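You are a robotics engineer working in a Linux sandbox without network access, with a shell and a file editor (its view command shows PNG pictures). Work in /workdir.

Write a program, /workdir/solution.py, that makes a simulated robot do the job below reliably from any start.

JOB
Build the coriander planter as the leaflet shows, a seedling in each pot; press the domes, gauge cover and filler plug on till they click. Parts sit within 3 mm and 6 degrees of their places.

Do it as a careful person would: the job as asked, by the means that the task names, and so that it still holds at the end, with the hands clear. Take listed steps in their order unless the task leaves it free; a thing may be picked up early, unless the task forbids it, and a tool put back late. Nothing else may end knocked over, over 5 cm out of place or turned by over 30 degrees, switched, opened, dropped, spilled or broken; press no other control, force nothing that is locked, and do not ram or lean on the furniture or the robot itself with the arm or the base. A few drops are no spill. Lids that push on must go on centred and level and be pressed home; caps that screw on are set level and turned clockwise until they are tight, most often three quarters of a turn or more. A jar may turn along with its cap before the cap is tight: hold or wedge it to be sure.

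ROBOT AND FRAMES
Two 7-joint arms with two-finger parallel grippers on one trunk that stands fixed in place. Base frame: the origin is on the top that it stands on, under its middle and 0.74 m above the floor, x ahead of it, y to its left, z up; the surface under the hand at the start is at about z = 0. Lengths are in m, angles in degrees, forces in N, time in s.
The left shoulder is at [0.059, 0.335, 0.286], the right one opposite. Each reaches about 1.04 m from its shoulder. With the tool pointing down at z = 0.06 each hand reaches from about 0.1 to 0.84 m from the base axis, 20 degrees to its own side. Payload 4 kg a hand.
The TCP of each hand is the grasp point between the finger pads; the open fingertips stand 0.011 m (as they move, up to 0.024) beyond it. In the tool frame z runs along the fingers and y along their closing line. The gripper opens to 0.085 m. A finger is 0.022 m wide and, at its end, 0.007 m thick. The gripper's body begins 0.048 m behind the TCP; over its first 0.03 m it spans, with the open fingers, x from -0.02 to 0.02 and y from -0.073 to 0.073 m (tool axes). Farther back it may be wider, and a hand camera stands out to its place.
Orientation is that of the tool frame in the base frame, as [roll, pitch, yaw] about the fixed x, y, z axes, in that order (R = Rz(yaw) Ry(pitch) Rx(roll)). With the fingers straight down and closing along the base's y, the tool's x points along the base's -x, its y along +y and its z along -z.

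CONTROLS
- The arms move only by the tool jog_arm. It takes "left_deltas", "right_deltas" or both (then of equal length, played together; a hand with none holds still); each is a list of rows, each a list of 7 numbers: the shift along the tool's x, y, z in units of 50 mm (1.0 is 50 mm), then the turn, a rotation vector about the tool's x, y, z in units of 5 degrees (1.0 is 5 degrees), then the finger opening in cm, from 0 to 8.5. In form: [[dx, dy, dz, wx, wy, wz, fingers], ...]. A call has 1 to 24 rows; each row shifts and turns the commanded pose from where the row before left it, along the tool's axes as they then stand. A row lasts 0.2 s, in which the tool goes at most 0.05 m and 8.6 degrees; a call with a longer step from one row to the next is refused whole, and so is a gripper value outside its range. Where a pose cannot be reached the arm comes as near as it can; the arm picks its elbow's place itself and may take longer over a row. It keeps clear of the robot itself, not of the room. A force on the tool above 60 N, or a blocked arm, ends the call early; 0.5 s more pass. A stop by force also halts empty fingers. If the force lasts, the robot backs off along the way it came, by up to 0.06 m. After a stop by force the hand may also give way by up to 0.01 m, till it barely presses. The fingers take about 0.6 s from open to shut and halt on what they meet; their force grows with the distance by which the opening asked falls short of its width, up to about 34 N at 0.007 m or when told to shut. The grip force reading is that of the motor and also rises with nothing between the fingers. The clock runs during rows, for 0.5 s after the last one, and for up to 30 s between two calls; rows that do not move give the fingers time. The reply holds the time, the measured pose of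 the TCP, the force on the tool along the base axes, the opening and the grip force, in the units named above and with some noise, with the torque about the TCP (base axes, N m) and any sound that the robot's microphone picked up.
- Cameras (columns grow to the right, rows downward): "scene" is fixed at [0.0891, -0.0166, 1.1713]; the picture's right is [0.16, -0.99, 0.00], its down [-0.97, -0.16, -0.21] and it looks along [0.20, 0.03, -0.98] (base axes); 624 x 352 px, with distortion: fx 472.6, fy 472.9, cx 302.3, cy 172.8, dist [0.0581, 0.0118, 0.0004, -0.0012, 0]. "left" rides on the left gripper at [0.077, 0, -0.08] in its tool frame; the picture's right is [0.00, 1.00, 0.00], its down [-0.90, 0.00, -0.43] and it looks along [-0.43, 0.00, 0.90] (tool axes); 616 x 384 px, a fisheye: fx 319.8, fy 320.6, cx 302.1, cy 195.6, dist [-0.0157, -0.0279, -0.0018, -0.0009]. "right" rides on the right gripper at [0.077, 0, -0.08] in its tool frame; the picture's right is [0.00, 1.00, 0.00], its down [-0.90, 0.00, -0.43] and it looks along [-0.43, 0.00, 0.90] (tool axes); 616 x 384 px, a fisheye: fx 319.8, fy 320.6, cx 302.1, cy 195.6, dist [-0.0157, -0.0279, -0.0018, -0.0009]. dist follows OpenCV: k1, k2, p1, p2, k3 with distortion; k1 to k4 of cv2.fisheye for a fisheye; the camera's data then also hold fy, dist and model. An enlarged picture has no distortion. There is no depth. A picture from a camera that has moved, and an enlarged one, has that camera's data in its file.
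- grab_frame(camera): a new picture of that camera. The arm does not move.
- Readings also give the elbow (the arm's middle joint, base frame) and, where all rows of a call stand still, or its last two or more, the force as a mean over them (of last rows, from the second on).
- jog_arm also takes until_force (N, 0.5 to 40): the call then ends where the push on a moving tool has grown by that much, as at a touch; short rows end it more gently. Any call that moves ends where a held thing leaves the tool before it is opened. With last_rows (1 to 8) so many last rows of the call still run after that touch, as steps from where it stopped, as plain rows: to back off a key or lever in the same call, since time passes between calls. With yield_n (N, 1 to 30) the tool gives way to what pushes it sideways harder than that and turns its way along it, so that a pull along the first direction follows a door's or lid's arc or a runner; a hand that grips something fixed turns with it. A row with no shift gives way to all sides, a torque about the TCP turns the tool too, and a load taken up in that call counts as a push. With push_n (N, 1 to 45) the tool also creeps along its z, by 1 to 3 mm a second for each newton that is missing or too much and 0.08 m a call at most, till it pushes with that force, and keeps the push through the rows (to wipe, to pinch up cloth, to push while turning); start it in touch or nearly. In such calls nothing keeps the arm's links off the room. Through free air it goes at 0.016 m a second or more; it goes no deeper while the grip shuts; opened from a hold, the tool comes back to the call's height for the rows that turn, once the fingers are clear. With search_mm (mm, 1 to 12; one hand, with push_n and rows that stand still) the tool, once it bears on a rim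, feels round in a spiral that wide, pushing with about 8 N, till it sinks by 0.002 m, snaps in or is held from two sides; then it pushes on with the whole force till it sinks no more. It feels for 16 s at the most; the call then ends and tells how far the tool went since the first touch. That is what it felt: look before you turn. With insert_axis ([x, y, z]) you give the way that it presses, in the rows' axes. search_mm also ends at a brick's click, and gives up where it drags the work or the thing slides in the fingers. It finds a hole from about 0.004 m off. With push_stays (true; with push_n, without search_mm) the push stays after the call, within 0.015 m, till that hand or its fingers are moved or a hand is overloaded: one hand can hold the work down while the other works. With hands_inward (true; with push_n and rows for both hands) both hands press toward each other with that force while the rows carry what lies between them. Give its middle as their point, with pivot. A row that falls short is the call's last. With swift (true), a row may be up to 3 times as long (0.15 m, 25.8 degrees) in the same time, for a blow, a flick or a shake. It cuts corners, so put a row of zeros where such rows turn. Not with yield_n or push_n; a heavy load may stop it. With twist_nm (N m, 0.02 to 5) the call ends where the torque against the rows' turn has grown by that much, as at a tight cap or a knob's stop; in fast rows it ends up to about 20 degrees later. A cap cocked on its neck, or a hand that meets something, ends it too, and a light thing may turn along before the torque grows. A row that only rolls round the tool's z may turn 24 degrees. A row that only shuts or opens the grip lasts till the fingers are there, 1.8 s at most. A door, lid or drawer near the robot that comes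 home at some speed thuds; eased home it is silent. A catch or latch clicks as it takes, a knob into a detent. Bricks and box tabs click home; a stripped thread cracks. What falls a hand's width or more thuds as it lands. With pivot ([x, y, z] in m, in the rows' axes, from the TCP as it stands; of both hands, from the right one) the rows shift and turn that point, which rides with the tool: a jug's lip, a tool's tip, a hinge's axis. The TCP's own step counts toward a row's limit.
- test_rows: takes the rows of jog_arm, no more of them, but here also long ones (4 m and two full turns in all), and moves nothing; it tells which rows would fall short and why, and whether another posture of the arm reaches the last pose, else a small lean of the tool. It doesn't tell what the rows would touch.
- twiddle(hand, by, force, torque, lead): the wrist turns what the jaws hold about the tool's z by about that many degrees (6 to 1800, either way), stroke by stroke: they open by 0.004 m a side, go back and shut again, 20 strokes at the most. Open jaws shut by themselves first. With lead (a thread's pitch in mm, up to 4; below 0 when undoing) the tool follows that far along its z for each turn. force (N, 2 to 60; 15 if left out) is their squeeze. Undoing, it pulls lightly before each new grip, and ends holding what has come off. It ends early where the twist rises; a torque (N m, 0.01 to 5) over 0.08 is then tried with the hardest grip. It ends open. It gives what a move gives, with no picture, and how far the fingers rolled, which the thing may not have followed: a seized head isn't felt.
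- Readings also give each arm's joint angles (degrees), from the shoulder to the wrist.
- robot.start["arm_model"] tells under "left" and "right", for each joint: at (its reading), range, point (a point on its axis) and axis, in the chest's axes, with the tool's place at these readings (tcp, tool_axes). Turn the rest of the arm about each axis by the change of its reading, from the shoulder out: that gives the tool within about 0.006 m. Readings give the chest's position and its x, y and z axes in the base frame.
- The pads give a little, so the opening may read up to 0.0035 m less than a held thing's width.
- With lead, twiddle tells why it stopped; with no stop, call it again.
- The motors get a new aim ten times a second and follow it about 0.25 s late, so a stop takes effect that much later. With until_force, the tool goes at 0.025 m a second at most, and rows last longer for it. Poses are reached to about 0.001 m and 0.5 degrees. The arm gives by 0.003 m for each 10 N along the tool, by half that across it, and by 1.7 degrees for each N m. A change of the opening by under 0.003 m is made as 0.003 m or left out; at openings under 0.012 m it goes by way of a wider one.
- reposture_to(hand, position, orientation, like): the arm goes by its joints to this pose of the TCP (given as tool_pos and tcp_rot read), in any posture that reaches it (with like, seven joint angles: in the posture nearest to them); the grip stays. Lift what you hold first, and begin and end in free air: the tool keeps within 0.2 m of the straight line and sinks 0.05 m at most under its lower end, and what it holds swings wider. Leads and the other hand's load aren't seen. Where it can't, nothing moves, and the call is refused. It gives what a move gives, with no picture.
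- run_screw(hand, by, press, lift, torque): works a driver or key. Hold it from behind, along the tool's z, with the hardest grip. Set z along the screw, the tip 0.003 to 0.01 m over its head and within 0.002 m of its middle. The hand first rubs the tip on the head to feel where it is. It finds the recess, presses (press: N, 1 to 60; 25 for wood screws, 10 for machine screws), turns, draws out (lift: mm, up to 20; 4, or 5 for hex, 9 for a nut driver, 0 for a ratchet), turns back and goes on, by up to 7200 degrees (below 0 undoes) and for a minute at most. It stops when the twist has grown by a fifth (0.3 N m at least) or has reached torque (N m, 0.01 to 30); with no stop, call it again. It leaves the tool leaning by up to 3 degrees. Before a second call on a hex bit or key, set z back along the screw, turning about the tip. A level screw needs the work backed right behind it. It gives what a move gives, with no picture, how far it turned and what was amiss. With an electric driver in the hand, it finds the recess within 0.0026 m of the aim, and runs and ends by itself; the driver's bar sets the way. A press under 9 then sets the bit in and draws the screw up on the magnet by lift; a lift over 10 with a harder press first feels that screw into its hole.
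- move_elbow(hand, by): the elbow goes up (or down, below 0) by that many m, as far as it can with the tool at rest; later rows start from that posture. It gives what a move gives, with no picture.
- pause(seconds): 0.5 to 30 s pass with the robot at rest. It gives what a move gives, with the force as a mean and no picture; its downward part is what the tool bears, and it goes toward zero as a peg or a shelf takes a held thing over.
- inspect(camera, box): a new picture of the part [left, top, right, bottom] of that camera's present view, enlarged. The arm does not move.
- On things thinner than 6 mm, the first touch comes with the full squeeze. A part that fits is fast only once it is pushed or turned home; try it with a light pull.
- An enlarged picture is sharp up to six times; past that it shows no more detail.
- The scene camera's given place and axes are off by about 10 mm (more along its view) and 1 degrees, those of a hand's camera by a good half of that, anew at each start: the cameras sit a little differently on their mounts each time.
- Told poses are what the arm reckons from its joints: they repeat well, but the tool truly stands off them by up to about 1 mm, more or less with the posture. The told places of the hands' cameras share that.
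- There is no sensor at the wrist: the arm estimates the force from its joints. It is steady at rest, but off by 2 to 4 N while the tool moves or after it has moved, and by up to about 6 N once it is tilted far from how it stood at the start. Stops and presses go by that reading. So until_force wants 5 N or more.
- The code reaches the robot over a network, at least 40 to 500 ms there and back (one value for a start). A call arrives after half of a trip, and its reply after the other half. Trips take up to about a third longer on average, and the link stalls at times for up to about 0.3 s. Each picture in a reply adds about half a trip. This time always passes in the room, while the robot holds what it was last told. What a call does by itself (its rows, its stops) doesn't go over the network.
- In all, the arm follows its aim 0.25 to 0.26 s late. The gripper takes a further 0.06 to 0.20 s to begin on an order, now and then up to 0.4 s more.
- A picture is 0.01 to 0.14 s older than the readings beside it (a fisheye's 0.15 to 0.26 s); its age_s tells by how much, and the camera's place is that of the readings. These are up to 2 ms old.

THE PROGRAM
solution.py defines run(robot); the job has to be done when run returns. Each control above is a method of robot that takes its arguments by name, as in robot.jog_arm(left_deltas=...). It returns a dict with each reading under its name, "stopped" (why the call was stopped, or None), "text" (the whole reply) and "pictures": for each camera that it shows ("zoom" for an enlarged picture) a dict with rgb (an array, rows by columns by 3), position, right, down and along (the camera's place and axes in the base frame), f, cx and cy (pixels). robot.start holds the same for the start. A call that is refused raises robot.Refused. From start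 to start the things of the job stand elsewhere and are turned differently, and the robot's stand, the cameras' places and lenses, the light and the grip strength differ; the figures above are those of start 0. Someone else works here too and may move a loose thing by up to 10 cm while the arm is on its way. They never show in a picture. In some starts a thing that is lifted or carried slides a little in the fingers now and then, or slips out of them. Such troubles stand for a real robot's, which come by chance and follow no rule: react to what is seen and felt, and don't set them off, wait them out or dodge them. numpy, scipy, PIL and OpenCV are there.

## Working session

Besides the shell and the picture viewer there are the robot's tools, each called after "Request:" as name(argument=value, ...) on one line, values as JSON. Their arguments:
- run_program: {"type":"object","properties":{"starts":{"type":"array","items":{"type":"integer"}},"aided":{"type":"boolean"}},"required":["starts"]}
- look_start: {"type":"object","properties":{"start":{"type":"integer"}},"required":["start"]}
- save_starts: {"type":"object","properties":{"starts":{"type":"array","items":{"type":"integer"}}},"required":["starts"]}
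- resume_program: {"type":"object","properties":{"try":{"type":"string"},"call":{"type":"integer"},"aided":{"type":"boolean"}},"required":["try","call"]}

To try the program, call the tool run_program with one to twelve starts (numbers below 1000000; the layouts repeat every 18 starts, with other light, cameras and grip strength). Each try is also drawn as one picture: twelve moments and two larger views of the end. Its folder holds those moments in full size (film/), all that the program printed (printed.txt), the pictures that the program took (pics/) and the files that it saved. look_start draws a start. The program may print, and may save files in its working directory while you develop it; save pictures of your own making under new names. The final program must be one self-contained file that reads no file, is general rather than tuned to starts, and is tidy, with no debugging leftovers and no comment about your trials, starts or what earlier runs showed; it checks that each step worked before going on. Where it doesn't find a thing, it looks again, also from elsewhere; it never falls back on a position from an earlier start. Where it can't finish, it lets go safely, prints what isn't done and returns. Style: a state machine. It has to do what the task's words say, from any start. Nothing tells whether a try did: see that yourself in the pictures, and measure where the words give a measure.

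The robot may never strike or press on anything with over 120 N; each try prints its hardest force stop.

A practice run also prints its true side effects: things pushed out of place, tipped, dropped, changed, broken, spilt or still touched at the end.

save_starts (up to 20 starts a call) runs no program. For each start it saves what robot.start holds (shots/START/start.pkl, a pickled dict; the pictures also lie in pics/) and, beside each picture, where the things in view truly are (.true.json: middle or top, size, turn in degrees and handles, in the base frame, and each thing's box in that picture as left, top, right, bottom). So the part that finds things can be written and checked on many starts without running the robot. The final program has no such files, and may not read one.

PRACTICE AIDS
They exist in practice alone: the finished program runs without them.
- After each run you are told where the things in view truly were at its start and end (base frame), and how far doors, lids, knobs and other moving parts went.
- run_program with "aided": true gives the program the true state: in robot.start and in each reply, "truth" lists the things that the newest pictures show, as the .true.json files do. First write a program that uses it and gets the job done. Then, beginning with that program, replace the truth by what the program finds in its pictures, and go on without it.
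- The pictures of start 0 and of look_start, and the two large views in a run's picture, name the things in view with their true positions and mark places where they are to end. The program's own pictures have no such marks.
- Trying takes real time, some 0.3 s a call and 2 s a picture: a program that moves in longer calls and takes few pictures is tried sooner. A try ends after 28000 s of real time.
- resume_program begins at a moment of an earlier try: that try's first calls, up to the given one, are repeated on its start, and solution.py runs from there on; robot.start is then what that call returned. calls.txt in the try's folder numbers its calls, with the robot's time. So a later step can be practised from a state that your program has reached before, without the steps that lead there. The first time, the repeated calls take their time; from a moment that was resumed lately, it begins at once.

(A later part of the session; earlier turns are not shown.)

```bash
cd /workdir && cat src/f_arm.py src/g_grasp.py
```

```text
# ---------------------------------------------------------------- moving an arm

OPEN = 0.085
JOINT_MARGIN = 10
TRANSIT_ROOMS = (0.025, 0.009)
GIVE = 0.0003
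PAD = 0.011
LINK, ELBOW = 0.055, 0.085
# How a part may have moved in the fingers, by itself or when pushed: across and along them (mm), and round their closing line (degrees).
SLIDES = [(x, z, 0) for x in (0, 2.5, -2.5) for z in (0, 4, 7, 10, 14)] + [(x, 6, pitch) for x in (0, 5, -5) for pitch in (0, 10, -10)]
SHOVES = [(0, -z, pitch) for z in range(0, 26, 4) for pitch in (0, 6, -6, 12, -12)]


def swing(a, b, way=0):
    """Poses on a straight line from a to b that turn about the vertical the short way, or else the long way."""
    D = b.R @ a.R.T
    twist = np.degrees(np.arctan2(D[1, 0] - D[0, 1], D[0, 0] + D[1, 1]))
    twist -= 360 * np.sign(twist) * way
    w = to_rotvec(a.R.T @ turn(UP, -twist) @ b.R)
    n = int(max(1, np.ceil(np.linalg.norm(b.p - a.p) / 0.045), np.ceil(np.hypot(twist, np.degrees(np.linalg.norm(w))) / 7.5)))
    return [Pose(a.p + (b.p - a.p) * t, turn(UP, twist * t) @ a.R @ from_rotvec(w * t)) for t in np.arange(1, n + 1) / n]


def raised(pose, height):
    return pose.shifted(UP * max(0.0, height - pose.p[2]))


def backed_off(tool, by):
    return tool.shifted(-by * tool.axis)


def stacked(poses):
    return np.array([pose.p for pose in poses]), np.array([pose.R for pose in poses])


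@dataclass
class Route:
    """A way through free air: tool poses to jog along, then postures to go through, then poses again."""
    leave: list
    postures: list
    arrive: list


class Arm:
    def __init__(self, robot, hand, scene):
        self.robot, self.hand, self.scene = robot, hand, scene
        self.chain = Chain(robot.start, hand)
        self.side = np.sign(self.chain.shoulder[1])
        self.other = None
        self.load = self.hold = None
        self.opening, self.clicked, self.shunned = OPEN, False, []
        self.read(robot.start)
        self.lens = robot.start["pictures"][hand]
        self.mount = self.pose.inverse() @ camera_pose(self.lens)
        self.correction = np.zeros(6)
        foot = self.chain.shoulder * (1, 1, 0)
        self.column = [rod(foot, foot + 0.22 * UP, 0.047), rod(foot + 0.2 * UP, foot + 0.34 * UP, 0.066)]
        self.guard = [solid.grown(by) for solid, by in zip(self.column, (0.0125, 0.005))]

    def read(self, reply):
        self.reply = reply
        self.q = np.array(reply[self.hand + "_joint angles"])
        self.pose = Pose(np.array(reply[self.hand + "_tool_pos"]),
                         Rotation.from_euler("xyz", reply[self.hand + "_tcp_rot"], degrees=True).as_matrix())
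        self.gap = reply[self.hand + "_finger_gap"]
        self.force = np.array(reply[self.hand + "_contact_force"])
        self.clicked |= any(word in str(reply.get("heard")) for word in ("snap", "click"))

    # What the arm takes up.

    def link_balls(self, q):
        points = self.chain.forward(q)[3]
        t = np.linspace(0, 1, 8)[:, None]
        line = [points[..., i, None, :] * (1 - t) + points[..., j, None, :] * t for i, j in ((1, 3), (3, 5), (5, 6))]
        centres = np.concatenate([line[0][..., 2:, :], line[1], line[2][..., 1:5, :]], -2)
        radii = np.where(np.arange(centres.shape[-2]) == 5, ELBOW, LINK)
        return np.concatenate([centres, np.broadcast_to(radii[:, None], centres.shape[:-1] + (1,))], -1)

    def tool_balls(self, opening=None):
        balls = hand_balls(self.gap if opening is None or self.load else opening)
        return np.vstack([balls, carried(self.load.kind.balls, self.load.pose.p, self.load.pose.R)]) if self.load else balls

    def links(self):
        points = self.chain.forward(self.q)[3]
        return self.column + [rod(points[i], points[j], LINK).grown(0.002) for i, j in ((1, 3), (3, 5), (5, 6))]

    def body(self):
        return self.links() + [solid.moved(self.pose) for solid in (peg(0, 0, (-150, 25), 75), peg(60, 0, (-180, -70), 50))]

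    def obstacles(self):
        return self.scene.solids() + self.other.body() + self.other.guard

    def room(self, q, balls, solids):
        """Least room round the hand and the links, in each of the postures."""
        p, R = self.chain.forward(q)[:2]
        return np.minimum(clearance(solids + self.guard, carried(balls, p, R)), clearance(solids, self.link_balls(q)))

    # Planning.

    def effort(self, p, R):
        """How awkward each of the poses is to take from the present posture; infinite where out of reach."""
        q = self.chain.postures(p, R, np.arange(-60, 61, 20.0))
        margin, travel = self.chain.margin(q), np.abs(q - self.q)
        elbow = self.chain.forward(np.nan_to_num(q))[3][..., 3, :]
        room = clearance(self.scene.walls(), np.insert(elbow, 3, ELBOW, -1)[..., None, :])
        cost = (travel.max(-1) + travel.sum(-1) / 4) / 200 + np.maximum(30 - margin, 0) / 15 + np.maximum(0.55 - elbow[..., 2], 0) * 5
        cost += np.maximum(20 - np.abs(q[..., 5]), 0) / 20 + (0.05 - room) * 15
        return np.where((margin > JOINT_MARGIN - 3) & (room > 0), cost, np.inf).min(-1)

    def reaches_down(self, points):
        """Whether the hand can work at each of the points with its fingers straight down."""
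        points = np.reshape(points, (-1, 3))
        R = np.broadcast_to(tool_down(180), (len(points), 3, 3))
        return np.all([self.chain.margin(self.chain.postures(points + UP * up, R, np.zeros(1))).max(-1) > JOINT_MARGIN + 1
                       for up in (0, 0.03, 0.1)], 0)

    def traces(self, q, poses):
        """The postures along the poses, or None where the arm would come near a limit or drop its elbow."""
        path, good = self.chain.follow(q, poses)
        least = min(JOINT_MARGIN, self.chain.margin(q) - 0.5)
        fine = good and self.chain.margin(path).min() > least and self.chain.margin(path[-1]) > JOINT_MARGIN
        return path if fine else None

    def can_go_on(self, q, stops, solids):
        """Whether the arm can follow straight lines through the stops with its links clear."""
        poses = [pose for a, b in zip(stops, stops[1:]) for pose in between(a, b, 0.03, 6)]
        path = self.traces(q, poses or stops)
        return path is not None and clearance(solids, self.link_balls(path)).min() > 0.012

    def elbow_droop(self, q):
        """How far the elbow is swivelled from its highest place, in degrees."""
        shoulder, elbow, wrist = self.chain.forward(q)[3][[1, 3, 5]]
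        line = unit(wrist - shoulder)
        return angle_between(np.cross(line, elbow - shoulder), np.cross(line, UP))

    def route(self, stops, opening, by_joints, room):
        """A clear way to the first of the stops, from where the others can be reached; None if there is none."""
        solids, balls, goal = self.obstacles(), self.tool_balls(opening), stops[0]
        end = clearance(solids + self.guard, carried(balls, goal.p, goal.R))
        needed = min(room, end - 0.002, self.room(self.q, balls, solids) - 0.002)
        find = self.joint_route if by_joints else self.jog_route
        return find(stops, solids, lambda path: self.room(path, balls, solids).min() > needed)

    def jog_route(self, stops, solids, is_clear):
        goal = stops[0]
        for height, detour in ((0, False), (0.16, False), (0.23, False), (0.32, False), (0.32, True)):
            a, b = raised(self.pose, height), raised(goal, height)
            for way in (0, 1):
                across = swing(a, b, way)
                if detour:
                    half = across[len(across) // 2]
                    via = Pose(np.array([0.38, np.clip(half.p[1], -0.3, 0.3), height]), half.R)
                    across = swing(a, via) + swing(via, b)
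                poses = (swing(self.pose, a) if a.p[2] > self.pose.p[2] else []) + across + (swing(b, goal) if b.p[2] > goal.p[2] else [])
                path = self.traces(self.q, poses)
                if path is not None and self.elbow_droop(path[-1]) < 40 and is_clear(path) and self.can_go_on(path[-1], stops, solids):
                    return Route(poses, [], [])
        return None

    def joint_route(self, stops, solids, is_clear):
        goal = stops[0]
        for lift, height in ((0.25, 0.25), (0.36, 0.36), (0.16, 0.16), (0, 0.25), (0.25, 0)):
            leave, top = swing(self.pose, raised(self.pose, lift)), raised(goal, height)
            out, smooth = self.chain.follow(self.q, leave)
            if not smooth or self.chain.margin(out).min() < min(JOINT_MARGIN / 2, self.chain.margin(self.q) - 0.5):
                continue
            q = self.chain.postures(top.p[None], top.R[None])[0]
            q, miss = self.chain.settle(q[self.chain.margin(q) > JOINT_MARGIN], top.p, top.R, 6)
            q = q[miss < 0.001]
            cost = np.abs(q - out[-1]).max(-1) / 4 + [self.elbow_droop(one) for one in q] - np.minimum(self.chain.margin(q), 30)
            for end in q[np.argsort(cost)[:6]]:
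                arrive = swing(top, goal)
                down = self.traces(end, arrive)
                line = np.linspace(out[-1], end, int(np.abs(end - out[-1]).max() / 5) + 2)
                if down is not None and is_clear(np.vstack([out, line, down])) and self.can_go_on(down[-1], stops, solids):
                    return Route(leave, self.legs(line), arrive)
        return None

    def legs(self, line):
        """The fewest postures that cut a line of postures into legs on which the tool keeps near a straight line."""
        p = self.chain.forward(line)[0]
        for count in range(1, 6):
            cuts = np.linspace(0, len(line) - 1, count + 1).astype(int)
            if all(p[i:j + 1, 2].min() > min(p[i, 2], p[j, 2]) - 0.02
                   and np.linalg.norm(p[i:j + 1] - np.linspace(p[i], p[j], j + 1 - i), axis=1).max() < 0.15 for i, j in zip(cuts, cuts[1:])):
                break
        return list(line[cuts[1:]])

    def misgivings(self, tool):
        """A cost for going again where the arm has already failed."""
        return sum(2 for other in self.shunned if np.abs(tool.p - other.p).max() < 0.03 and apart(tool, other)[1] < 28)

    def costs(self, options, opening, solids):
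        """What each of the (cost, stops, tag) options costs in all; infinite where it is out of reach or among the solids."""
        stops = list(zip(*[stops for _, stops, _ in options]))
        costs = np.array([cost + self.misgivings(stops[0]) for cost, stops, _ in options], float)
        costs[clearance(solids + self.guard, carried(self.tool_balls(opening), *stacked(stops[0]))) < 0.003] = np.inf
        for poses in stops:
            costs[clearance(solids, carried(np.array([[0, 0, -self.chain.hand, LINK]]), *stacked(poses))) < 0.011] = np.inf
        return costs + np.max([self.effort(*stacked(poses)) for poses in stops], 0)

    def first_reachable(self, options, opening=None, tries=10):
        """The cheapest option to which there is a route, as (route, stops, tag); or None."""
        if not options:
            return None
        costs = self.costs(options, opening, self.obstacles())
        order = [i for i in np.argsort(costs) if np.isfinite(costs[i])]
        order = order[:tries // 2] + order[tries // 2::max(1, len(order) // tries)][:tries]
        ways = [(costs[i] + 1.5 * by_joints + 6 * (room < TRANSIT_ROOMS[0]), i, by_joints, room)
                for i in order for by_joints in (False, True) for room in TRANSIT_ROOMS]
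        for _, i, by_joints, room in sorted(ways):
            route = self.route(options[i][1], opening, by_joints, room)
            if route:
                return (route, *options[i][1:])
        return None

    # Moving.

    def rows(self, poses):
        rows, at = [], self.pose
        for pose in poses:
            step = at.inverse() @ pose
            rows.append([*map(float, step.p / 0.05), *map(float, np.degrees(to_rotvec(step.R)) / 5), round(self.opening * 100, 3)])
            at = pose
        return rows

    def play(self, rows, **options):
        """Plays the rows; True if they ran to their end."""
        for i in range(0, len(rows), 24):
            self.read(self.robot.jog_arm(**{self.hand + "_deltas": rows[i:i + 24]}, **options))
            self.check_load()
            if self.reply["stopped"]:
                return False
        return True

    def check_load(self):
        if self.load and self.gap < 0.6 * self.hold.width:
            self.load = None
            raise Setback(f"the {self.hand} hand lost its part")

    def jog(self, poses, **options):
        return self.play(self.rows(poses), **options)

    def still(self, count, **options):
        return self.play([[0, 0, 0, 0, 0, 0, round(self.opening * 100, 3)]] * count, **options)

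    def follow(self, poses):
        """Jogs along the poses, and makes up for a small miss at their end."""
        if not poses:
            return
        if self.jog(poses + poses[-1:]) and not self.is_at(poses[-1]) and np.linalg.norm(self.force) < 8:
            self.jog(between(self.pose, poses[-1], 0.01, 4))
        if self.reply["stopped"] or not self.is_at(poses[-1]):
            raise Setback(f"the {self.hand} arm stopped on its way ({self.reply['stopped'] or 'it fell short'})")

    def is_at(self, pose):
        distance, angle = apart(pose, self.pose)
        return distance < 0.005 and angle < 2.3

    def line(self, goal, step=0.03):
        self.follow(between(self.pose, goal, step, 7))

    def feel(self, goal, step, force):
        """Moves to the goal, unless it meets something first; True if it did not."""
        return self.jog(between(self.pose, goal, step, 3), until_force=force)

    def push(self, force, count, **options):
        """Pushes along the fingers for so many rows and eases off again."""
        self.still(count, push_n=force, **options)
        for _ in range(3):
            if -self.force @ self.pose.axis > 5:
                self.jog([self.pose.shifted(GIVE * (self.force @ self.pose.axis + 2) * self.pose.axis)])

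    def fingers(self, opening):
        self.opening = opening
        self.still(2)

    def would_reach(self, goal):
        """Whether the robot itself finds the straight line to the goal in reach."""
        rows = self.rows(between(self.pose, goal, 0.02, 7))
        return "fall short" not in self.robot.test_rows(**{self.hand + "_deltas": rows})["text"]

    def travel(self, route, opening=None):
        if opening is not None and not self.load:
            self.opening = opening
        self.follow(route.leave)
        for q in route.postures:
            self.take_posture(q)
        self.follow(route.arrive)

    def take_posture(self, q, halvings=3):
        """Goes by the joints to a posture; in shorter legs where the robot will not do it in one."""
        pose = self.chain.pose(q)
        angles = Rotation.from_matrix(pose.R).as_euler("xyz", degrees=True)
        try:
            self.read(self.robot.reposture_to(hand=self.hand, position=pose.p.tolist(), orientation=angles.tolist(), like=q.tolist()))
        except self.robot.Refused:
            if not halvings:
                raise Setback(f"the {self.hand} arm refused a change of posture")
            for part_way in ((self.q + q) / 2, q):
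                self.take_posture(part_way, halvings - 1)
        self.check_load()
        if np.abs(self.q - q).max() > 15:
            raise Setback(f"the {self.hand} arm took another posture than planned")

    def go_to_any(self, options, opening=None):
        """Travels to the best of the options, if need be by way of freer air, and returns its stops and tag."""
        best = self.first_reachable(options, opening)
        if best is None:
            out = self.first_reachable(self.ways_out(), opening)
            if out:
                self.travel(out[0], opening)
            best = self.first_reachable(options, opening, 30)
        if best is None:
            raise Setback(f"the {self.hand} arm finds no clear way")
        route, stops, tag = best
        self.shunned.append(stops[0])
        self.travel(route, opening)
        self.shunned.pop()
        return stops, tag

    def ways_out(self):
        """Options that bring the hand some way toward the air over the table's middle."""
        middle, upright = np.array([0.35, 0.15 * self.side, 0.35]), righting(self.pose.axis, -UP) @ self.pose.R
        spots = [self.pose.p + 0.09 * heading(towards) + up * UP for towards in range(0, 360, 45) for up in (0.02, 0.09)]
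        return [(10 * np.linalg.norm(p - middle) + cost, [Pose(p, R)], None) for p in spots for cost, R in enumerate((upright, self.pose.R))]

    def parking(self):
        out = turn(UP, 25 if self.side > 0 else -10)
        spot = self.chain.shoulder * (1, 1, 0) + out @ (0.5, 0, 0.74)
        return [(0, [Pose(spot, out @ turn(EY, -60) @ tool_down(yaw))], None) for yaw in range(60, 301, 30)]

    def park(self):
        """Lifts the hand out of the other arm's way."""
        if not any(self.is_at(stops[0]) for _, stops, _ in self.parking()):
            self.go_to_any(self.parking())

    # Holding a part.

    def take(self, part, hold):
        """Notes the part as held: a round one with its y along the fingers' closing line, a wick with either end as its top."""
        if part.kind is WICK and part.pose.axis @ hold.tool.axis > 0:
            part = upended(part)
        pose = hold.tool.inverse() @ part.pose
        self.hold, self.load = hold, Thing(part.kind, Pose(pose.p, frame_about(pose.axis)) if part.kind.round else pose)

    def held(self):
        return Thing(self.load.kind, self.pose @ self.load.pose)

    def tool_for(self, goal):
        """The tool pose, nearest to the present one, that puts the held part at the goal."""
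        held = self.held().pose
        return Pose(goal.p, righting(held.axis, goal.axis) @ held.R if self.load.kind.round else goal.R) @ self.load.pose.inverse()

    def measure_load(self, view, solids=(), slips=SLIDES):
        """Finds where the part sits in the fingers."""
        kind = self.load.kind
        pads = self.pose @ Pose(UP * (fingertip(self.gap) - PAD), np.eye(3))
        guess, fits = Guess(self.held(), pads, (3, 0.7, 2, 0.7, 4, 0.7)), []
        for x, z, pitch in slips:
            slipped = Thing(GRIPPED.get(kind, kind), guess.moved([x * MM, 0, z * MM, 0, np.radians(pitch), 0]))
            fits += refine([replace(guess, thing=slipped)], [view], (2.5, 1.5, 1, 0.8), solids)
            share, amount = support(fits[-1], [view], solids)
            fits[-1].belief = share * min(1.0, amount / 0.3)
            if fits[0].belief > SURE:
                break
        fit = max(fits, key=lambda fit: fit.belief - min(0.14, np.dot(apart(fit.pose, guess.thing.pose), (25, 0.015))))
        if fit.belief > 0.3:
            self.load = Thing(kind, self.pose.inverse() @ fit.pose, fit.belief)

    def let_go(self, retreat):
        self.load = None
        self.fingers(min(OPEN, max(self.gap, self.hold.width - 0.002) + 0.011))
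        self.line(backed_off(self.pose, retreat), 0.015)

    # Looking.

    def camera(self):
        return (self.pose @ self.mount).nudged(self.correction)

    def look_at(self, target, distance, leans=(0, 15, 30), without=(), unlike=()):
        """Takes a picture from where the target lies open, leaning as little as it can, and from another side than the given views."""
        options, solids = [], self.scene.standing(without) + self.other.body() + self.column
        around = target + 0.04 * heading(np.arange(0, 360, 45)) + 0.02 * UP
        for lean, towards in [(lean, towards) for lean in leans for towards in range(0, 360, 60 if lean else 360)]:
            back = turn(UP, towards) @ turn(EY, lean) @ UP
            R, eye = frame_about(-back), target + distance * back
            cost = lean / 25 + 3 * hidden(solids, around, eye).mean()
            cost += sum(max(0, 28 - angle_between(back, view.camera.p - target)) / 5 for view in unlike)
            tools = [Pose(eye, R @ turn(UP, roll)) @ self.mount.inverse() for roll in range(0, 360, 20)]
            options += [(cost + max(0, angle_between(tool.axis, -UP) - 30) / 30, [tool], None) for tool in tools]
        self.go_to_any(options, OPEN)
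        view = self.snap()
        view.blockers += self.held().solids() if self.load else []
        return view

    def snap(self, points=None):
        """An enlarged picture round the points, or of the whole middle of the view."""
        height, width = self.lens["rgb"].shape[:2]
        centre, half = np.array([width, height]) / 2, height / 2
        if points is not None:
            q = self.camera().local(points)
            off = np.arctan2(np.hypot(q[:, 0], q[:, 1]), q[:, 2])[:, None]
            uv = unit(q[:, :2]) * off * self.lens["f"] + (self.lens["cx"], self.lens["cy"])
            half = np.clip(np.ptp(uv, axis=0).max() / 2 + 12, 52, half)
            centre = np.clip((uv.min(0) + uv.max(0)) / 2, half, (width - half, height - half))
        reply = self.robot.inspect(camera=self.hand, box=[int(v) for v in (*(centre - half), *(centre + half))])
        blockers = [solid.moved(self.pose).grown(0.002) for solid in finger_solids(self.gap)]
        return View(reply["pictures"]["zoom"], self, blockers + [solid.grown(0.008) for solid in self.links()[:3] + self.other.body()])


# ---------------------------------------------------------------- ways to hold a part

# In mm: the width and the fingertips' height for a hold from above; the width and the pads' height for a slanted one.
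GRIPS = {WICK: (12, 21, 12, 24), FLOAT: (15, 82, 15, 85), PLUG: (29.4, 12, 29.4, 20), COVER: (29.3, 24, 29.5, 30),
         POT: (46.7, 41.2, 56, 37.6), SEEDLING: (35.4, 45, 35.4, 47), DOME: (53, 44, 53, 48)}
# The width and the pads' height for holds nearer the foot, where there is no room for the others.
LOW_GRIPS = {WICK: (12, 12), FLOAT: (15, 35), PLUG: (29.4, 15), COVER: (29.8, 14), POT: (40, 13), SEEDLING: (31, 20), DOME: (53.2, 20)}
SLANTS = (180,) + tuple(side * slant for slant in (20, 35, 45, 55, 63, 90, 115, 135) for side in (1, -1))
STEEPEST = 64
REGRASP = 4


@dataclass
class Hold:
    """A tool pose that takes a part, the part's width there, and how far the fingers open for it."""
    tool: Pose
    width: float
    cost: float
    opening: float = OPEN

    def is_from_above(self, part):
        return angle_between(self.tool.axis, -part.pose.axis) < 5


def hold_at(tip, R, width, cost):
    return Hold(Pose(tip - fingertip(width) * R[:, 2], R), width, cost)


def lifted(tool, part):
    return tool.shifted((0.09 if part.perched else 0.05) * UP)


def deck_holds(deck):
    """By the handle, or by the web between the middle holes."""
    ways = [((0, 45, 14), 0, 10, 0), ((np.mean(STATIONS[1:3]), 0, 3), 90, 21, 2), ((np.mean(STATIONS[2:]), 0, 3), 90, 21, 2.5)]
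    return [hold_at(deck.pose.apply(np.array(tip) * MM), deck.pose.R @ tool_down(yaw + flip), width * MM, cost)
            for tip, yaw, width, cost in ways for flip in (0, 180)]


def air_under_hand(tool, width):
    """The height of the hand's lowest point as it lets go of a part of that width."""
    balls = carried(np.vstack([hand_balls(width), hand_balls(width + 0.011)]), tool.p, tool.R)
    return (balls[:, 2] - balls[:, 3]).min()


def can_stand(tool, width):
    """Whether a part can be stood on the table from this hold, given in the part's frame."""
    return angle_between(tool.axis, -UP) < STEEPEST + 6 and air_under_hand(tool, width) > 0.001


def holds(part, floor):
    """Ways to hold a part; the cost tells how far it then still is from being ready for its seat."""
    if not part.kind.round:
        return deck_holds(part)
    top_width, tip_height, *side_grip = np.array(GRIPS[part.kind]) * MM
    axis = part.pose.axis
    frame = Pose(part.pose.p, turn(UP, heading_of(axis)) @ turn(EY, angle_between(axis, UP)))

    def bearings(slant, yaw=0):
        every = frame.R @ turn(UP, np.arange(0, 360, 15.0)) @ turn(EY, slant) @ tool_down(yaw)
        return [R for R in every if angle_between(R[:, 2], -UP) < STEEPEST and abs(R[2, 1]) < 0.6]

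    def slanted(width, height, cost):
        found = [hold_at(frame.apply(height * UP) + PAD * R[:, 2], R, width,
                         cost + REGRASP * (slant == 180) + 2 * abs(R[2, 1])
                         + max(0, angle_between(R[:, 2], -UP) - 50, abs(slant) % 90 - 50) / 25)
                 for slant in SLANTS for R in bearings(slant)]
        return [replace(hold, cost=hold.cost + REGRASP * (1 if can_stand(frame.inverse() @ hold.tool, width) else 2))
                for hold in off_the_floor(found, part, floor)]

    sideways = slanted(*side_grip, 0) + (slanted(*np.array(LOW_GRIPS[part.kind]) * MM, 2) if axis[2] < 0.8 else [])
    by_its_ends = [hold_at(part.middle + min(PAD, 0.028 - top_width / 2) * R[:, 2], R, part.kind.height, 2 * REGRASP + 1.5)
                   for R in bearings(90, 90) + bearings(90, 270) if is_lying(part) and part.kind in (WICK, *FLAT_TOPPED)]
    return [hold_at(frame.apply(tip_height * UP), R, top_width, 0) for R in bearings(0)] + sideways + off_the_floor(by_its_ends, part, floor)


def off_the_floor(holds, part, floor):
    """Holds of one width, drawn back till the fingertips clear the floor; without those whose pads would then miss the part."""
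    if not holds:
        return []
    axis, width = part.pose.axis, holds[0].width
    p, R = stacked([hold.tool for hold in holds])
    tips = np.vstack([balls[balls[:, 2] > -0.01] for balls in (hand_balls(width), hand_balls(min(OPEN, width + 0.016)))])
    back = -unit(R[..., 2] - np.outer(R[..., 2] @ axis, axis)) if is_lying(part) else np.tile(UP, (len(holds), 1))
    lifts, sunk = np.zeros((len(holds), 1)), max(0, -clearance(floor, np.insert(part.pose.apply(part.kind.skin), 3, 0, 1)))
    for _ in range(4):
        lifts[:, 0] += np.maximum(0.0017 - clearance(floor, carried(tips, p + lifts * back, R)), 0) / np.maximum(back[:, 2], 0.3)
    return [replace(hold, tool=hold.tool.shifted(lift * way)) for hold, lift, way in zip(holds, lifts, back)
            if lift - sunk < PAD * np.abs(way @ hold.tool.R[:, ::2]).sum() - 0.0033]


def hand_room(tools, width, opening, solids, floor, load=None):
    """For each tool pose, the least room round the hand on its way in and as it shuts; negative where the floor is in the way."""
    p, R = stacked(tools)
    opened = hand_balls(opening)
    balls = np.vstack([hand_balls(width), opened] + [opened - (0, 0, back, 0) for back in (0.012, 0.03, 0.055)])
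    balls = carried(balls, p, R)
    return np.where(clearance(floor, balls) > 0.0003, clearance(solids, balls), -1)


def clear_holds(part, solids, floor, least=0.0015):
    """The holds for which there is room, each with the fingers' opening that suits it best."""
    clear, every = [], holds(part, floor) + (holds(upended(part), floor) if part.kind is WICK and is_lying(part) else [])
    for width in {hold.width for hold in every}:
        group = [hold for hold in every if hold.width == width]
        plays = np.minimum([0.008, 0.005, 0.003], (OPEN - width) / 2)
        rooms = np.array([hand_room([hold.tool for hold in group], width, width + 2 * play, solids, floor) for play in plays])
        margins = np.minimum(rooms, plays[:, None])
        for hold, margin, room in zip(group, margins.T, rooms.T):
            best = margin.argmax()
            if margin[best] > least:
                crowding = (0.008 - margin[best]) * 200 + max(0, 0.02 - room[best]) * 25
                clear.append(Hold(hold.tool, width, hold.cost + crowding, width + 2 * plays[best]))
    return clear


def free_spots(scene, radius, giver, takers, count=8):
    """Level spots of that radius where one arm can leave a part for any of the takers, each with a cost."""
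    low, high = scene.table_top()
    spots = grid(np.maximum(low + 0.1, (0.15, -1)), high - 0.1, 0.02, scene.ground).reshape(-1, 3)
    ring = spots[:, None] + radius * heading(np.arange(0, 360, 30))
    spots = spots[(np.ptp(scene.ground(ring), axis=1) < MM) & (spots[:, 2] < 0.014)]
    handy = {arm: arm.reaches_down(spots + 0.04 * UP) & (np.linalg.norm(spots - arm.chain.shoulder, axis=1) > 0.4) for arm in (giver, *takers)}
    balls = np.stack([np.c_[spots + UP * height, np.zeros(len(spots))] for height in (0.01, 0.04, 0.08)], 1)
    room = clearance(scene.standing(), balls, 0.09)
    way = np.linalg.norm(spots - (giver.pose.p + scene.carrier().pose.p) / 2, axis=1)
    cost = (0.09 - room) * 40 + way * 2 + 1.5 * ~handy[giver] + 0.5 * ~handy[takers[0]]
    cost[(room < max(radius, 0.035)) | ~np.any([handy[arm] for arm in takers], 0)] = np.inf
    chosen = []
    while len(chosen) < count and np.isfinite(cost.min()):
        chosen.append((spots[cost.argmin()], cost.min()))
        cost[np.linalg.norm(spots - chosen[-1][0], axis=1) < 0.06] = np.inf
    return chosen


def set_down_bearings(load, width):
    """The ways to set a held part down, each as a cost, its turn with the tool's yaw at zero, and the height of its middle."""
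    kind, tool = load.kind, tool_down(0)
    axis, (pitch, lying_height) = tool @ load.pose.axis, LYING[kind]
    goals = [(UP, kind.height / 2), (turn(UP, heading_of(axis)) @ turn(EY, pitch) @ UP, lying_height), (-UP, kind.height / 2)]
    ways = []
    for regrasps, (goal, height) in enumerate(goals):
        if angle_between(axis, goal) < STEEPEST + 6:
            R = righting(axis, goal) @ tool @ load.pose.R
            drop = max(0.0, MM - air_under_hand(posed(kind, height * UP, R).pose @ load.pose.inverse(), width))
            ways.append((regrasps * (REGRASP + 2) + drop / MM, R, height + drop))
    return ways


def uprighting_tools(part):
    """Tool poses that take a lying part so that it can be stood up."""
    width, height = np.array(GRIPS[part.kind][2:]) * MM
    frame = turn(UP, heading_of(part.pose.axis)) @ turn(EY, LYING[part.kind][0] - 45)
    return [hold_at(part.pose.apply(height * UP), frame @ tool_down(yaw), width, 0).tool for yaw in (0, 180)]
```

```bash
cd /workdir && cat src/h_job.py
```

```text
# ---------------------------------------------------------------- the job

State = Enum("State", "SURVEY CHOOSE SEARCH APPROACH REACH GRASP RESET CARRY INSERT PRESS VERIFY RECOVER DONE")

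HOVER = 0.07
HOPELESS = 16
MOST_SETBACKS, MOST_TRIES, MOST_SWEEPS = 40, 16, 3
SURVEY_SPOTS = ((0.12, 0.40), (-0.11, 0.42), (-0.16, 0.14), (0.10, 0.14))


class Job:
    """The state machine: each state is a method that returns the next state."""

    def __init__(self, robot):
        self.scene = Scene()
        self.arms = [Arm(robot, hand, self.scene) for hand in HANDS]
        self.arms[0].other, self.arms[1].other = self.arms[::-1]
        self.arm, self.seat, self.part, self.views = self.arms[0], None, None, []
        self.taken, self.last_seen, self.sweep = None, {}, []
        self.setbacks, self.sweeps, self.misses, self.tries = 0, 0, 0, dict.fromkeys(self.scene.seats, 0)

    def run(self):
        state = State.SURVEY
        while state is not State.DONE:
            try:
                state = getattr(self, state.name.lower())()
            except Setback as setback:
                self.setbacks += 1
                print(f"{state.name.lower()}: {setback}")
                state = State.RECOVER if self.setbacks < MOST_SETBACKS else State.DONE
        self.finish()

    def use(self, arm):
        self.arm = arm.other
        arm.other.park()
        self.arm = arm

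    # Getting to know the table.

    def survey(self):
        views = []
        for arm in self.arms:
            self.use(arm)
            views += self.calibrate(arm)
            for x, y in SURVEY_SPOTS:
                views.append(arm.look_at(self.scene.board.pose.apply((x, y * arm.side, 0)), 0.44, (0, 12, 24)))
        take_stock(self.scene, views, *self.scene.table_top())
        self.seat = self.next_seat()
        return State.CHOOSE

    def calibrate(self, arm):
        """Finds board, leaflet, tank and deck, and from several views of them how the hand's camera sits; returns the views."""
        scene, aside = self.scene, 0.03 * self.setbacks * heading(130 * self.setbacks)
        views = [arm.look_at(np.array([0.36, y * arm.side, 0]) + aside, 0.44, (0, 12)) for y in (0.2, -0.03)]
        for x, z, yaw in ((0.38, 0.2, 100), (0.36, 0.28, 180), (0.38, 0.22, 260)):
            arm.go_to_any([(0, [Pose(np.array([x, -0.04, z]) + aside, tool_down(yaw - 40 * arm.side))], None)], OPEN)
            views.append(arm.snap())
        tank, deck = calibrate(arm, views, [find_fixture(kind, views, np.array([0.36, 0]), 0.25, 0.012)[0] for kind in (TANK, DECK)])
        if scene.board is None:
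            board = find_board(views, [tank, deck])
            scene.board, scene.leaflet, scene.seats[0].part, scene.loose = board, find_leaflet(views, board), tank, [deck]
        return views

    def look(self, point, distance, sides, without):
        """Looks at a point from one side or two."""
        self.views = []
        for leans in ((15, 30), (0, 15, 30))[-sides:]:
            self.views.append(self.arm.look_at(point, distance, leans, without, self.views))

    def look_round(self, point, sides=2):
        """Takes stock of what lies round a point."""
        point = point * (1, 1, 0) + UP * (self.scene.ground(point[None])[0] + 0.01)
        aimed_at = [part for part in self.scene.loose if np.linalg.norm((part.middle - point)[:2]) < 0.015]
        self.look(point, 0.3, sides, aimed_at)
        low, high = self.scene.table_top()
        take_stock(self.scene, self.views, np.maximum(point[:2] - 0.14, low), np.minimum(point[:2] + 0.14, high), aimed_at)

    def find_planter(self):
        """Looks for the planter afresh; True if it has moved."""
        scene, carrier = self.scene, self.scene.carrier()
        self.look(carrier.middle, 0.34, 2, scene.fitted())
        found = find_again(carrier, self.views, scene.standing([carrier, scene.seats[0].part]), 0.7)
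        moved = apart(found.pose, carrier.pose)[0] > 0.002
        scene.move_planter(found.pose @ carrier.pose.inverse())
        return moved

    def search(self):
        """Looks over the table spot by spot, beginning where such a part was last seen."""
        if not self.sweep:
            self.sweeps += 1
            if self.sweeps > MOST_SWEEPS:
                return State.DONE
            low, high = self.scene.table_top()
            spots = grid(low + 0.04 * (self.sweeps + 1), high - 0.03, 0.18, lambda spots: 0).reshape(-1, 3)
            hint = self.last_seen.get(self.seat.kind, self.scene.board.middle)
            self.sweep = [hint] + sorted(spots, key=lambda spot: np.linalg.norm(spot - hint) + 0.6 * (spot[1] * hint[1] < 0))
        spot = self.sweep.pop(0)
        self.use(self.arms[int(spot[1] < 0)])
        self.look_round(spot, min(self.sweeps, 2))
        return State.CHOOSE

    # Picking a part.

    def choose(self):
        """Picks the part for the next seat; but first one that has strayed onto the planter, or else one that is in its way."""
        scene, seat = self.scene, self.next_seat()
        if seat is None:
            return State.DONE
        if seat is not self.seat:
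            self.seat, self.sweep, self.sweeps = seat, [], 0
        parts = [part for part in scene.loose if part.kind is seat.kind]
        if not parts:
            return State.SEARCH
        self.tries[seat] += 1
        if self.tries[seat] > MOST_TRIES:
            return State.DONE
        strays = [part for part in scene.loose if near([bounds(scene.carrier())], part.middle, 0.03) and scene.is_over_planter(part.middle)]
        neighbours = [other for other in scene.loose if other not in parts and any(near(other.solids(), part.middle, 0.09) for part in parts)]
        neighbours = [other for other in neighbours if other.kind.round]
        best = self.easiest(strays) or self.easiest(parts, HOPELESS) or self.easiest(neighbours, HOPELESS) or self.easiest(parts)
        if best is None:
            self.use(self.arms[int(parts[0].middle[1] < 0)])
            self.look_round(parts[0].middle)
            raise Setback(f"no {seat.kind.name} can be taken")
        arm, self.part = best
        self.use(arm)
        return State.APPROACH

    def next_seat(self):
        return next((seat for seat in self.scene.seats if seat.part is None), None)

    def options(self, part):
        """Each arm's ways to take the part, as (cost, stops, hold)."""
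        clear = clear_holds(part, self.scene.standing([part]) + self.arm.guard + self.arm.other.guard, self.scene.floor())
        handover = {arm: REGRASP * (not self.serves(arm)) for arm in self.arms}
        stops = [[backed_off(hold.tool, HOVER), hold.tool, lifted(hold.tool, part)] for hold in clear]
        return {arm: [(hold.cost + cost * hold.is_from_above(part), way, hold) for hold, way in zip(clear, stops)]
                for arm, cost in handover.items()}

    def serves(self, arm):
        """Whether the arm reaches the present seat."""
        kind = self.seat.kind
        height = GRIPS[kind][1] + 20 if kind.round else 35
        return arm.reaches_down(self.seat.pose(height).p)[0]

    def easiest(self, parts, limit=np.inf):
        """The arm and the part that go best together, at a cost under the limit; or None."""
        choices = []
        for part in parts:
            for arm, options in self.options(part).items():
                if options:
                    costs = arm.costs(options, OPEN, self.scene.solids() + arm.other.guard)
                    across = max(0, -arm.side * part.middle[1]) * 5
                    choices.append((costs.min() + across + 0.3 * (arm is not self.arm) + 10 * max(0, SURE - part.belief), arm, part))
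        choices = [choice for choice in choices if choice[0] < limit]
        return min(choices, key=lambda choice: choice[0])[1:] if choices else None

    def approach(self):
        """Looks at the part from nearby, as it may have been moved."""
        kind, expected = self.part.kind, self.part.middle
        self.last_seen[kind], self.misses = expected, 0
        if kind is DECK:
            self.find_planter()
            self.look(expected, 0.38, 2, [self.part])
            self.part.pose = find_again(self.part, self.views, self.scene.standing([self.part])).pose
            return State.REACH
        self.look_round(expected)
        found = [part for part in self.scene.loose if part.kind is kind and np.linalg.norm(part.middle - expected) < 0.025]
        if not found:
            return State.CHOOSE
        self.part = found[0]
        return State.REACH

    def reach(self):
        """Brings the open hand over the part."""
        arm, part = self.arm, self.part
        options = self.options(part)[arm]
        best = arm.first_reachable(options, OPEN)
        if best is None:
            arm.shunned += [stops[0] for _, stops, _ in options] * 3
            raise Setback(f"the {arm.hand} arm finds no way to the {part.kind.name}")
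        route, stops, arm.hold = best
        arm.shunned.append(stops[0])
        arm.travel(route, OPEN)
        return State.GRASP

    def grasp(self):
        arm, part, scene = self.arm, self.part, self.scene
        hold = self.aim(arm.hold)
        if hold is None:
            self.count_miss(f"there is no room to take the {part.kind.name}")
            return State.REACH
        arm.opening = hold.opening
        arm.line(backed_off(hold.tool, HOVER - 0.015))
        if not arm.would_reach(hold.tool):
            raise Setback(f"the {part.kind.name} is out of reach this way")
        if not arm.feel(hold.tool, 0.005, 9) or apart(arm.pose, hold.tool)[0] > 0.003:
            raise Setback(f"the hand met something on its way to the {part.kind.name}")
        arm.fingers(0)
        if not -0.003 - 0.08 * hold.width < arm.gap - hold.width < 0.0022:
            scene.mirages.append(part)
            raise Setback(f"the fingers missed the {part.kind.name}")
        scene.loose.remove(part)
        arm.shunned.pop()
        self.taken = part.kind
        arm.take(part, hold)
        arm.line(lifted(arm.pose, part), 0.012)
        ready = part.kind is self.seat.kind and hold.is_from_above(part) and self.serves(arm)
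        return State.CARRY if ready else State.RESET

    def aim(self, planned):
        """The hold nearest to the planned one after a last look at the part; None if the part calls for another."""
        arm, part, scene = self.arm, self.part, self.scene
        view, solids = arm.snap(part.points()), scene.solids([part])
        self.views.append(view)
        fit = identify(part, self.views, scene.ground, solids)
        fit, = refine([Guess(fit, Pose(fit.middle, np.eye(3)), (1.5, 1.5, 0.7, 0, 0, 0))], [view], (3, 2, 1.2), solids)
        share, amount = support(fit, [view], solids)
        if fit.belief < LIKELY - 0.1 or (share < 0.2 and amount > 0.3):
            scene.mirages.append(part)
            self.look_round(part.middle)
            raise Setback(f"the {part.kind.name} is not where it was seen")
        turned, part.pose = angle_between(fit.pose.axis, part.pose.axis) > 30, fit.pose
        alike = [(cost + apart(hold.tool, planned.tool)[1] / 2, stops, hold) for cost, stops, hold in self.options(part)[arm]
                 if apart(hold.tool, planned.tool)[1] < 25 and not turned]
        for _, stops, hold in sorted(alike, key=lambda option: option[0]):
            if arm.can_go_on(arm.q, [arm.pose] + stops, arm.obstacles()):
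                return hold
        return None

    def count_miss(self, trouble):
        self.misses += 1
        if self.misses > 2:
            raise Setback(trouble)

    # Bringing it somewhere.

    def placings(self, goals, hover):
        """Options for putting the held part at any of the (cost, pose) goals with room to let go."""
        if not goals:
            return []
        arm = self.arm
        tools = [goal @ arm.load.pose.inverse() for _, goal in goals]
        rooms = hand_room(tools, arm.hold.width, arm.hold.width + 0.008, self.scene.standing() + arm.guard + arm.other.guard, self.scene.floor())
        return [(cost + max(0, 0.012 - room) * 120, [tool.shifted(hover * UP), tool, backed_off(tool, HOVER)], goal)
                for (cost, goal), tool, room in zip(goals, tools, rooms) if room > 0.0005]

    def reset(self):
        """Stands the part on a free spot, or lays it there, so that it can be taken again in a better way."""
        arm, scene, kind = self.arm, self.scene, self.arm.load.kind
        if kind is DECK:
            goals = [(0, self.part.pose)]
        else:
            goals = [goal for way in set_down_bearings(arm.load, arm.hold.width) for goal in self.free_places(*way)]
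        _, goal = arm.go_to_any(self.placings(goals, 0.05))
        arm.measure_load(arm.snap(arm.held().points()))
        arm.feel(arm.tool_for(goal.shifted(0.008 * UP)), 0.005, 7)
        arm.feel(arm.tool_for(goal.shifted(-0.004 * UP)), MM, 5)
        if arm.held().pose.p[2] > goal.p[2] + 0.009:
            arm.shunned.append(arm.tool_for(goal.shifted(0.05 * UP)))
            self.lift_clear()
            self.look_round(goal.p)
            raise Setback(f"the spot for the {kind.name} is not free")
        scene.loose.append(Thing(kind, goal, 1.0))
        self.taken = None
        arm.let_go(HOVER)
        return State.CHOOSE

    def free_places(self, extra, R, height):
        """Poses in which to set the held part down with that bearing, each with a cost."""
        arm, scene, kind = self.arm, self.scene, self.arm.load.kind
        takers = [one for one in (arm, arm.other) if self.serves(one) or kind is not self.seat.kind] or self.arms
        spots = free_spots(scene, 0.01 + (GRIPS[kind][2] * MM if abs(R[2, 2]) > 0.8 else kind.height) / 2, arm, takers)
        goals = [(cost + extra, posed(kind, spot + height * UP, turn(UP, yaw) @ R).pose) for spot, cost in spots for yaw in range(0, 360, 20)]
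        if goals and is_lying(Thing(kind, goals[0][1])):
            tools, width = [tool for _, goal in goals for tool in uprighting_tools(Thing(kind, goal))], GRIPS[kind][2] * MM
            options = [(0, [backed_off(tool, HOVER), tool], None) for tool in tools]
            later = np.min([one.costs(options, OPEN, scene.solids()) + (one is not arm) for one in self.arms], 0)
            later[hand_room(tools, width, width + 0.016, scene.standing(), []) < 0.008] = np.inf
            goals = [(cost + min(more, 2 * REGRASP), goal) for (cost, goal), more in zip(goals, later.reshape(-1, 2).min(1))]
        return goals

    def carry(self):
        """Brings the part over its seat."""
        arm, seat, scene = self.arm, self.seat, self.scene
        goals = []
        for yaw in range(0, 360, 15) if seat.kind.round else [0]:
            goal = seat.pose(max(seat.aim, 0)) @ Pose(np.zeros(3), turn(UP, yaw))
            eye = (goal.shifted(seat.entry * MM * UP) @ arm.load.pose.inverse() @ arm.mount).p
            ring = seat.pose(seat.entry + 2).apply(circle(0, 0, 0, 20, 12))
            goals.append((2 * hidden(scene.standing(), ring, eye).mean(), goal))
        arm.go_to_any(self.placings(goals, (seat.free + 30) * MM))
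        if seat.kind.round and self.locate_seat(arm.snap()) < 0.2:
            if self.find_planter():
                return State.CARRY
            arm.go_to_any(self.placings(goals, (seat.free + 30) * MM))
        arm.measure_load(arm.snap(arm.held().points()))
        if not arm.feel(arm.tool_for(seat.pose(seat.free + 12)), 0.005, 8):
            self.lift_clear()
            self.look_round(seat.pose().p)
            raise Setback(f"something is in the way of the {seat.kind.name}")
        self.misses = 0
        return State.INSERT

    def locate_seat(self, view):
        """Corrects the planter's pose, and that of the pot that takes the part, from a view; returns the belief in it."""
        scene, host = self.scene, self.seat.host.part
        carrier, held = scene.carrier(), self.arm.held().solids()
        solids = scene.standing([carrier, scene.seats[0].part]) + held
        fit, = refine([Guess(carrier, carrier.pose, (3, 3, 0.3, 0.1, 0.1, 0.7))], [view], (5, 3, 1.5, 1), solids)
        belief = support(fit, [view], solids)[0]
        if belief > 0.2:
            scene.move_planter(fit.pose @ carrier.pose.inverse())
        if host.kind.round:
            solids = scene.standing([host]) + held
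            host.pose = refine([Guess(host, host.pose, (1, 1, 0.5, 0.3, 0.3, 0))], [view], (2, 1.2, 0.8), solids)[0].pose
        return belief

    def height(self):
        """How far the held part is above its seat, in mm."""
        return self.seat.pose().local(self.arm.held().pose.p)[2] / MM

    def insert(self):
        """Lines the part up by sight and lowers it by feel."""
        arm, seat = self.arm, self.seat
        arm.clicked = False
        if abs(self.height() - seat.entry - 10) > 3:
            arm.feel(arm.tool_for(seat.pose(seat.entry + 10)), 0.005, 7)
        view = arm.snap()
        self.locate_seat(view)
        arm.measure_load(view, self.scene.standing(), SLIDES + SHOVES * bool(self.misses))
        if angle_between(arm.load.pose.axis, -UP) > 9:
            raise Setback(f"the {seat.kind.name} sits askew in the fingers")
        arm.feel(arm.tool_for(seat.pose(seat.entry + 3)), 0.003, 7)
        untouched = arm.feel(arm.tool_for(seat.pose(seat.aim)), 0.0015 if seat.entry < 20 else 0.003, 6)
        if self.height() > seat.jam:
            arm.push(12, 5, search_mm=4)
        if self.height() < (-3.5 if untouched else -7):
            return self.try_again("does not land")
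        if self.height() > seat.jam:
            return self.try_again("does not go in")
        return State.PRESS if seat.clicks else self.release()

    def press(self):
        for force in (28, 40):
            self.arm.push(force, 12)
            if self.arm.clicked:
                return self.release()
        return self.try_again("does not click")

    def try_again(self, trouble):
        self.count_miss(f"the {self.seat.kind.name} {trouble}")
        self.arm.line(self.arm.pose.shifted(UP * max(self.seat.entry + 10 - self.height(), 4) * MM), 0.005)
        return State.INSERT

    def release(self):
        self.seat.part = Thing(self.seat.kind, self.seat.pose())
        self.arm.let_go(HOVER)
        return State.VERIFY

    # Checking, and putting things right.

    def is_home(self, seat, views):
        part = seat.part
        solids = self.scene.standing([part] + [seat.host.part] * (part.kind is DECK))
        fit, = refine([Guess(part, part.pose, (2, 2, 2, 2, 2, 0 if part.kind.round else 1))], views, (4, 2, 1.2), solids)
        seen = support(fit, views, solids)[0] > 0.3 or (part.kind is SEEDLING and any(is_planted(seat.host.part, view) for view in views))
        off = np.abs(seat.pose().local(fit.pose.p)) / MM
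        return seen and (off < (3.5, 3.5, 3)).all() and angle_between(fit.pose.axis, UP) < 6

    def verify(self):
        seat, scene = self.seat, self.scene
        if not (self.is_home(seat, [self.arm.snap()]) or self.arm.clicked):
            self.look(seat.part.middle, 0.24, 2, [seat.part])
            if not self.is_home(seat, self.views):
                seat.part = None
                raise Setback(f"the {seat.kind.name} is not home")
        self.taken = None
        if not scene.wanted(seat.kind):
            scene.loose = [other for other in scene.loose if other.kind is not seat.kind]
        return State.CHOOSE

    def lift_clear(self):
        arm = self.arm
        arm.jog(between(arm.pose, arm.pose.shifted(UP * np.clip(0.27 - arm.pose.p[2], 0.001, 0.09)), 0.015, 5))

    def recover(self):
        """Frees the hand, and looks for a part that has got away."""
        arm, scene = self.arm, self.scene
        if arm.load:
            self.lift_clear()
            return State.RESET
        if arm.pose.p[2] < 0.25:
            arm.fingers(min(OPEN, arm.gap + 0.012))
            arm.jog(between(arm.pose, backed_off(arm.pose, 0.05), 0.015, 5))
        if self.seat is None and not scene.seats[1].part:
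            return State.SURVEY
        if self.taken and self.seat.part is None:
            kind, self.taken, self.sweep = self.taken, None, []
            self.look_for_lost(kind, arm.pose.p)
        return State.VERIFY if self.taken else State.CHOOSE

    def look_for_lost(self, kind, point):
        """Looks for a part that has left the fingers about here: in its seat, and lying about."""
        scene, seat = self.scene, self.seat
        self.last_seen[kind] = point
        at_seat = kind is seat.kind and np.linalg.norm((point - seat.pose().p)[:2]) < 0.08
        if kind is DECK:
            scene.loose.append(Thing(DECK, seat.pose() if at_seat else self.part.pose, 1.0))
            return
        if at_seat:
            self.look(seat.pose(kind.height / MM / 2).p, 0.24, 2, [])
            perched = find_perched(seat, self.views, scene)
            if perched:
                scene.loose.append(perched)
                return
        self.look_round(point)

    def finish(self):
        """Sets down what is still held, lifts both hands clear and tells what is not done."""
        for arm in self.arms:
            with suppress(Setback):
                if arm.load:
                    arm.feel(arm.pose.shifted(-UP * arm.pose.p[2]), 0.005, 6)
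                    arm.let_go(HOVER)
            with suppress(Setback):
                arm.park()
        left = [seat.kind.name for seat in self.scene.seats if seat.part is None]
        print("Not fitted: " + ", ".join(left) if left else "The planter is built.")


def run(robot):
    Job(robot).run()
```

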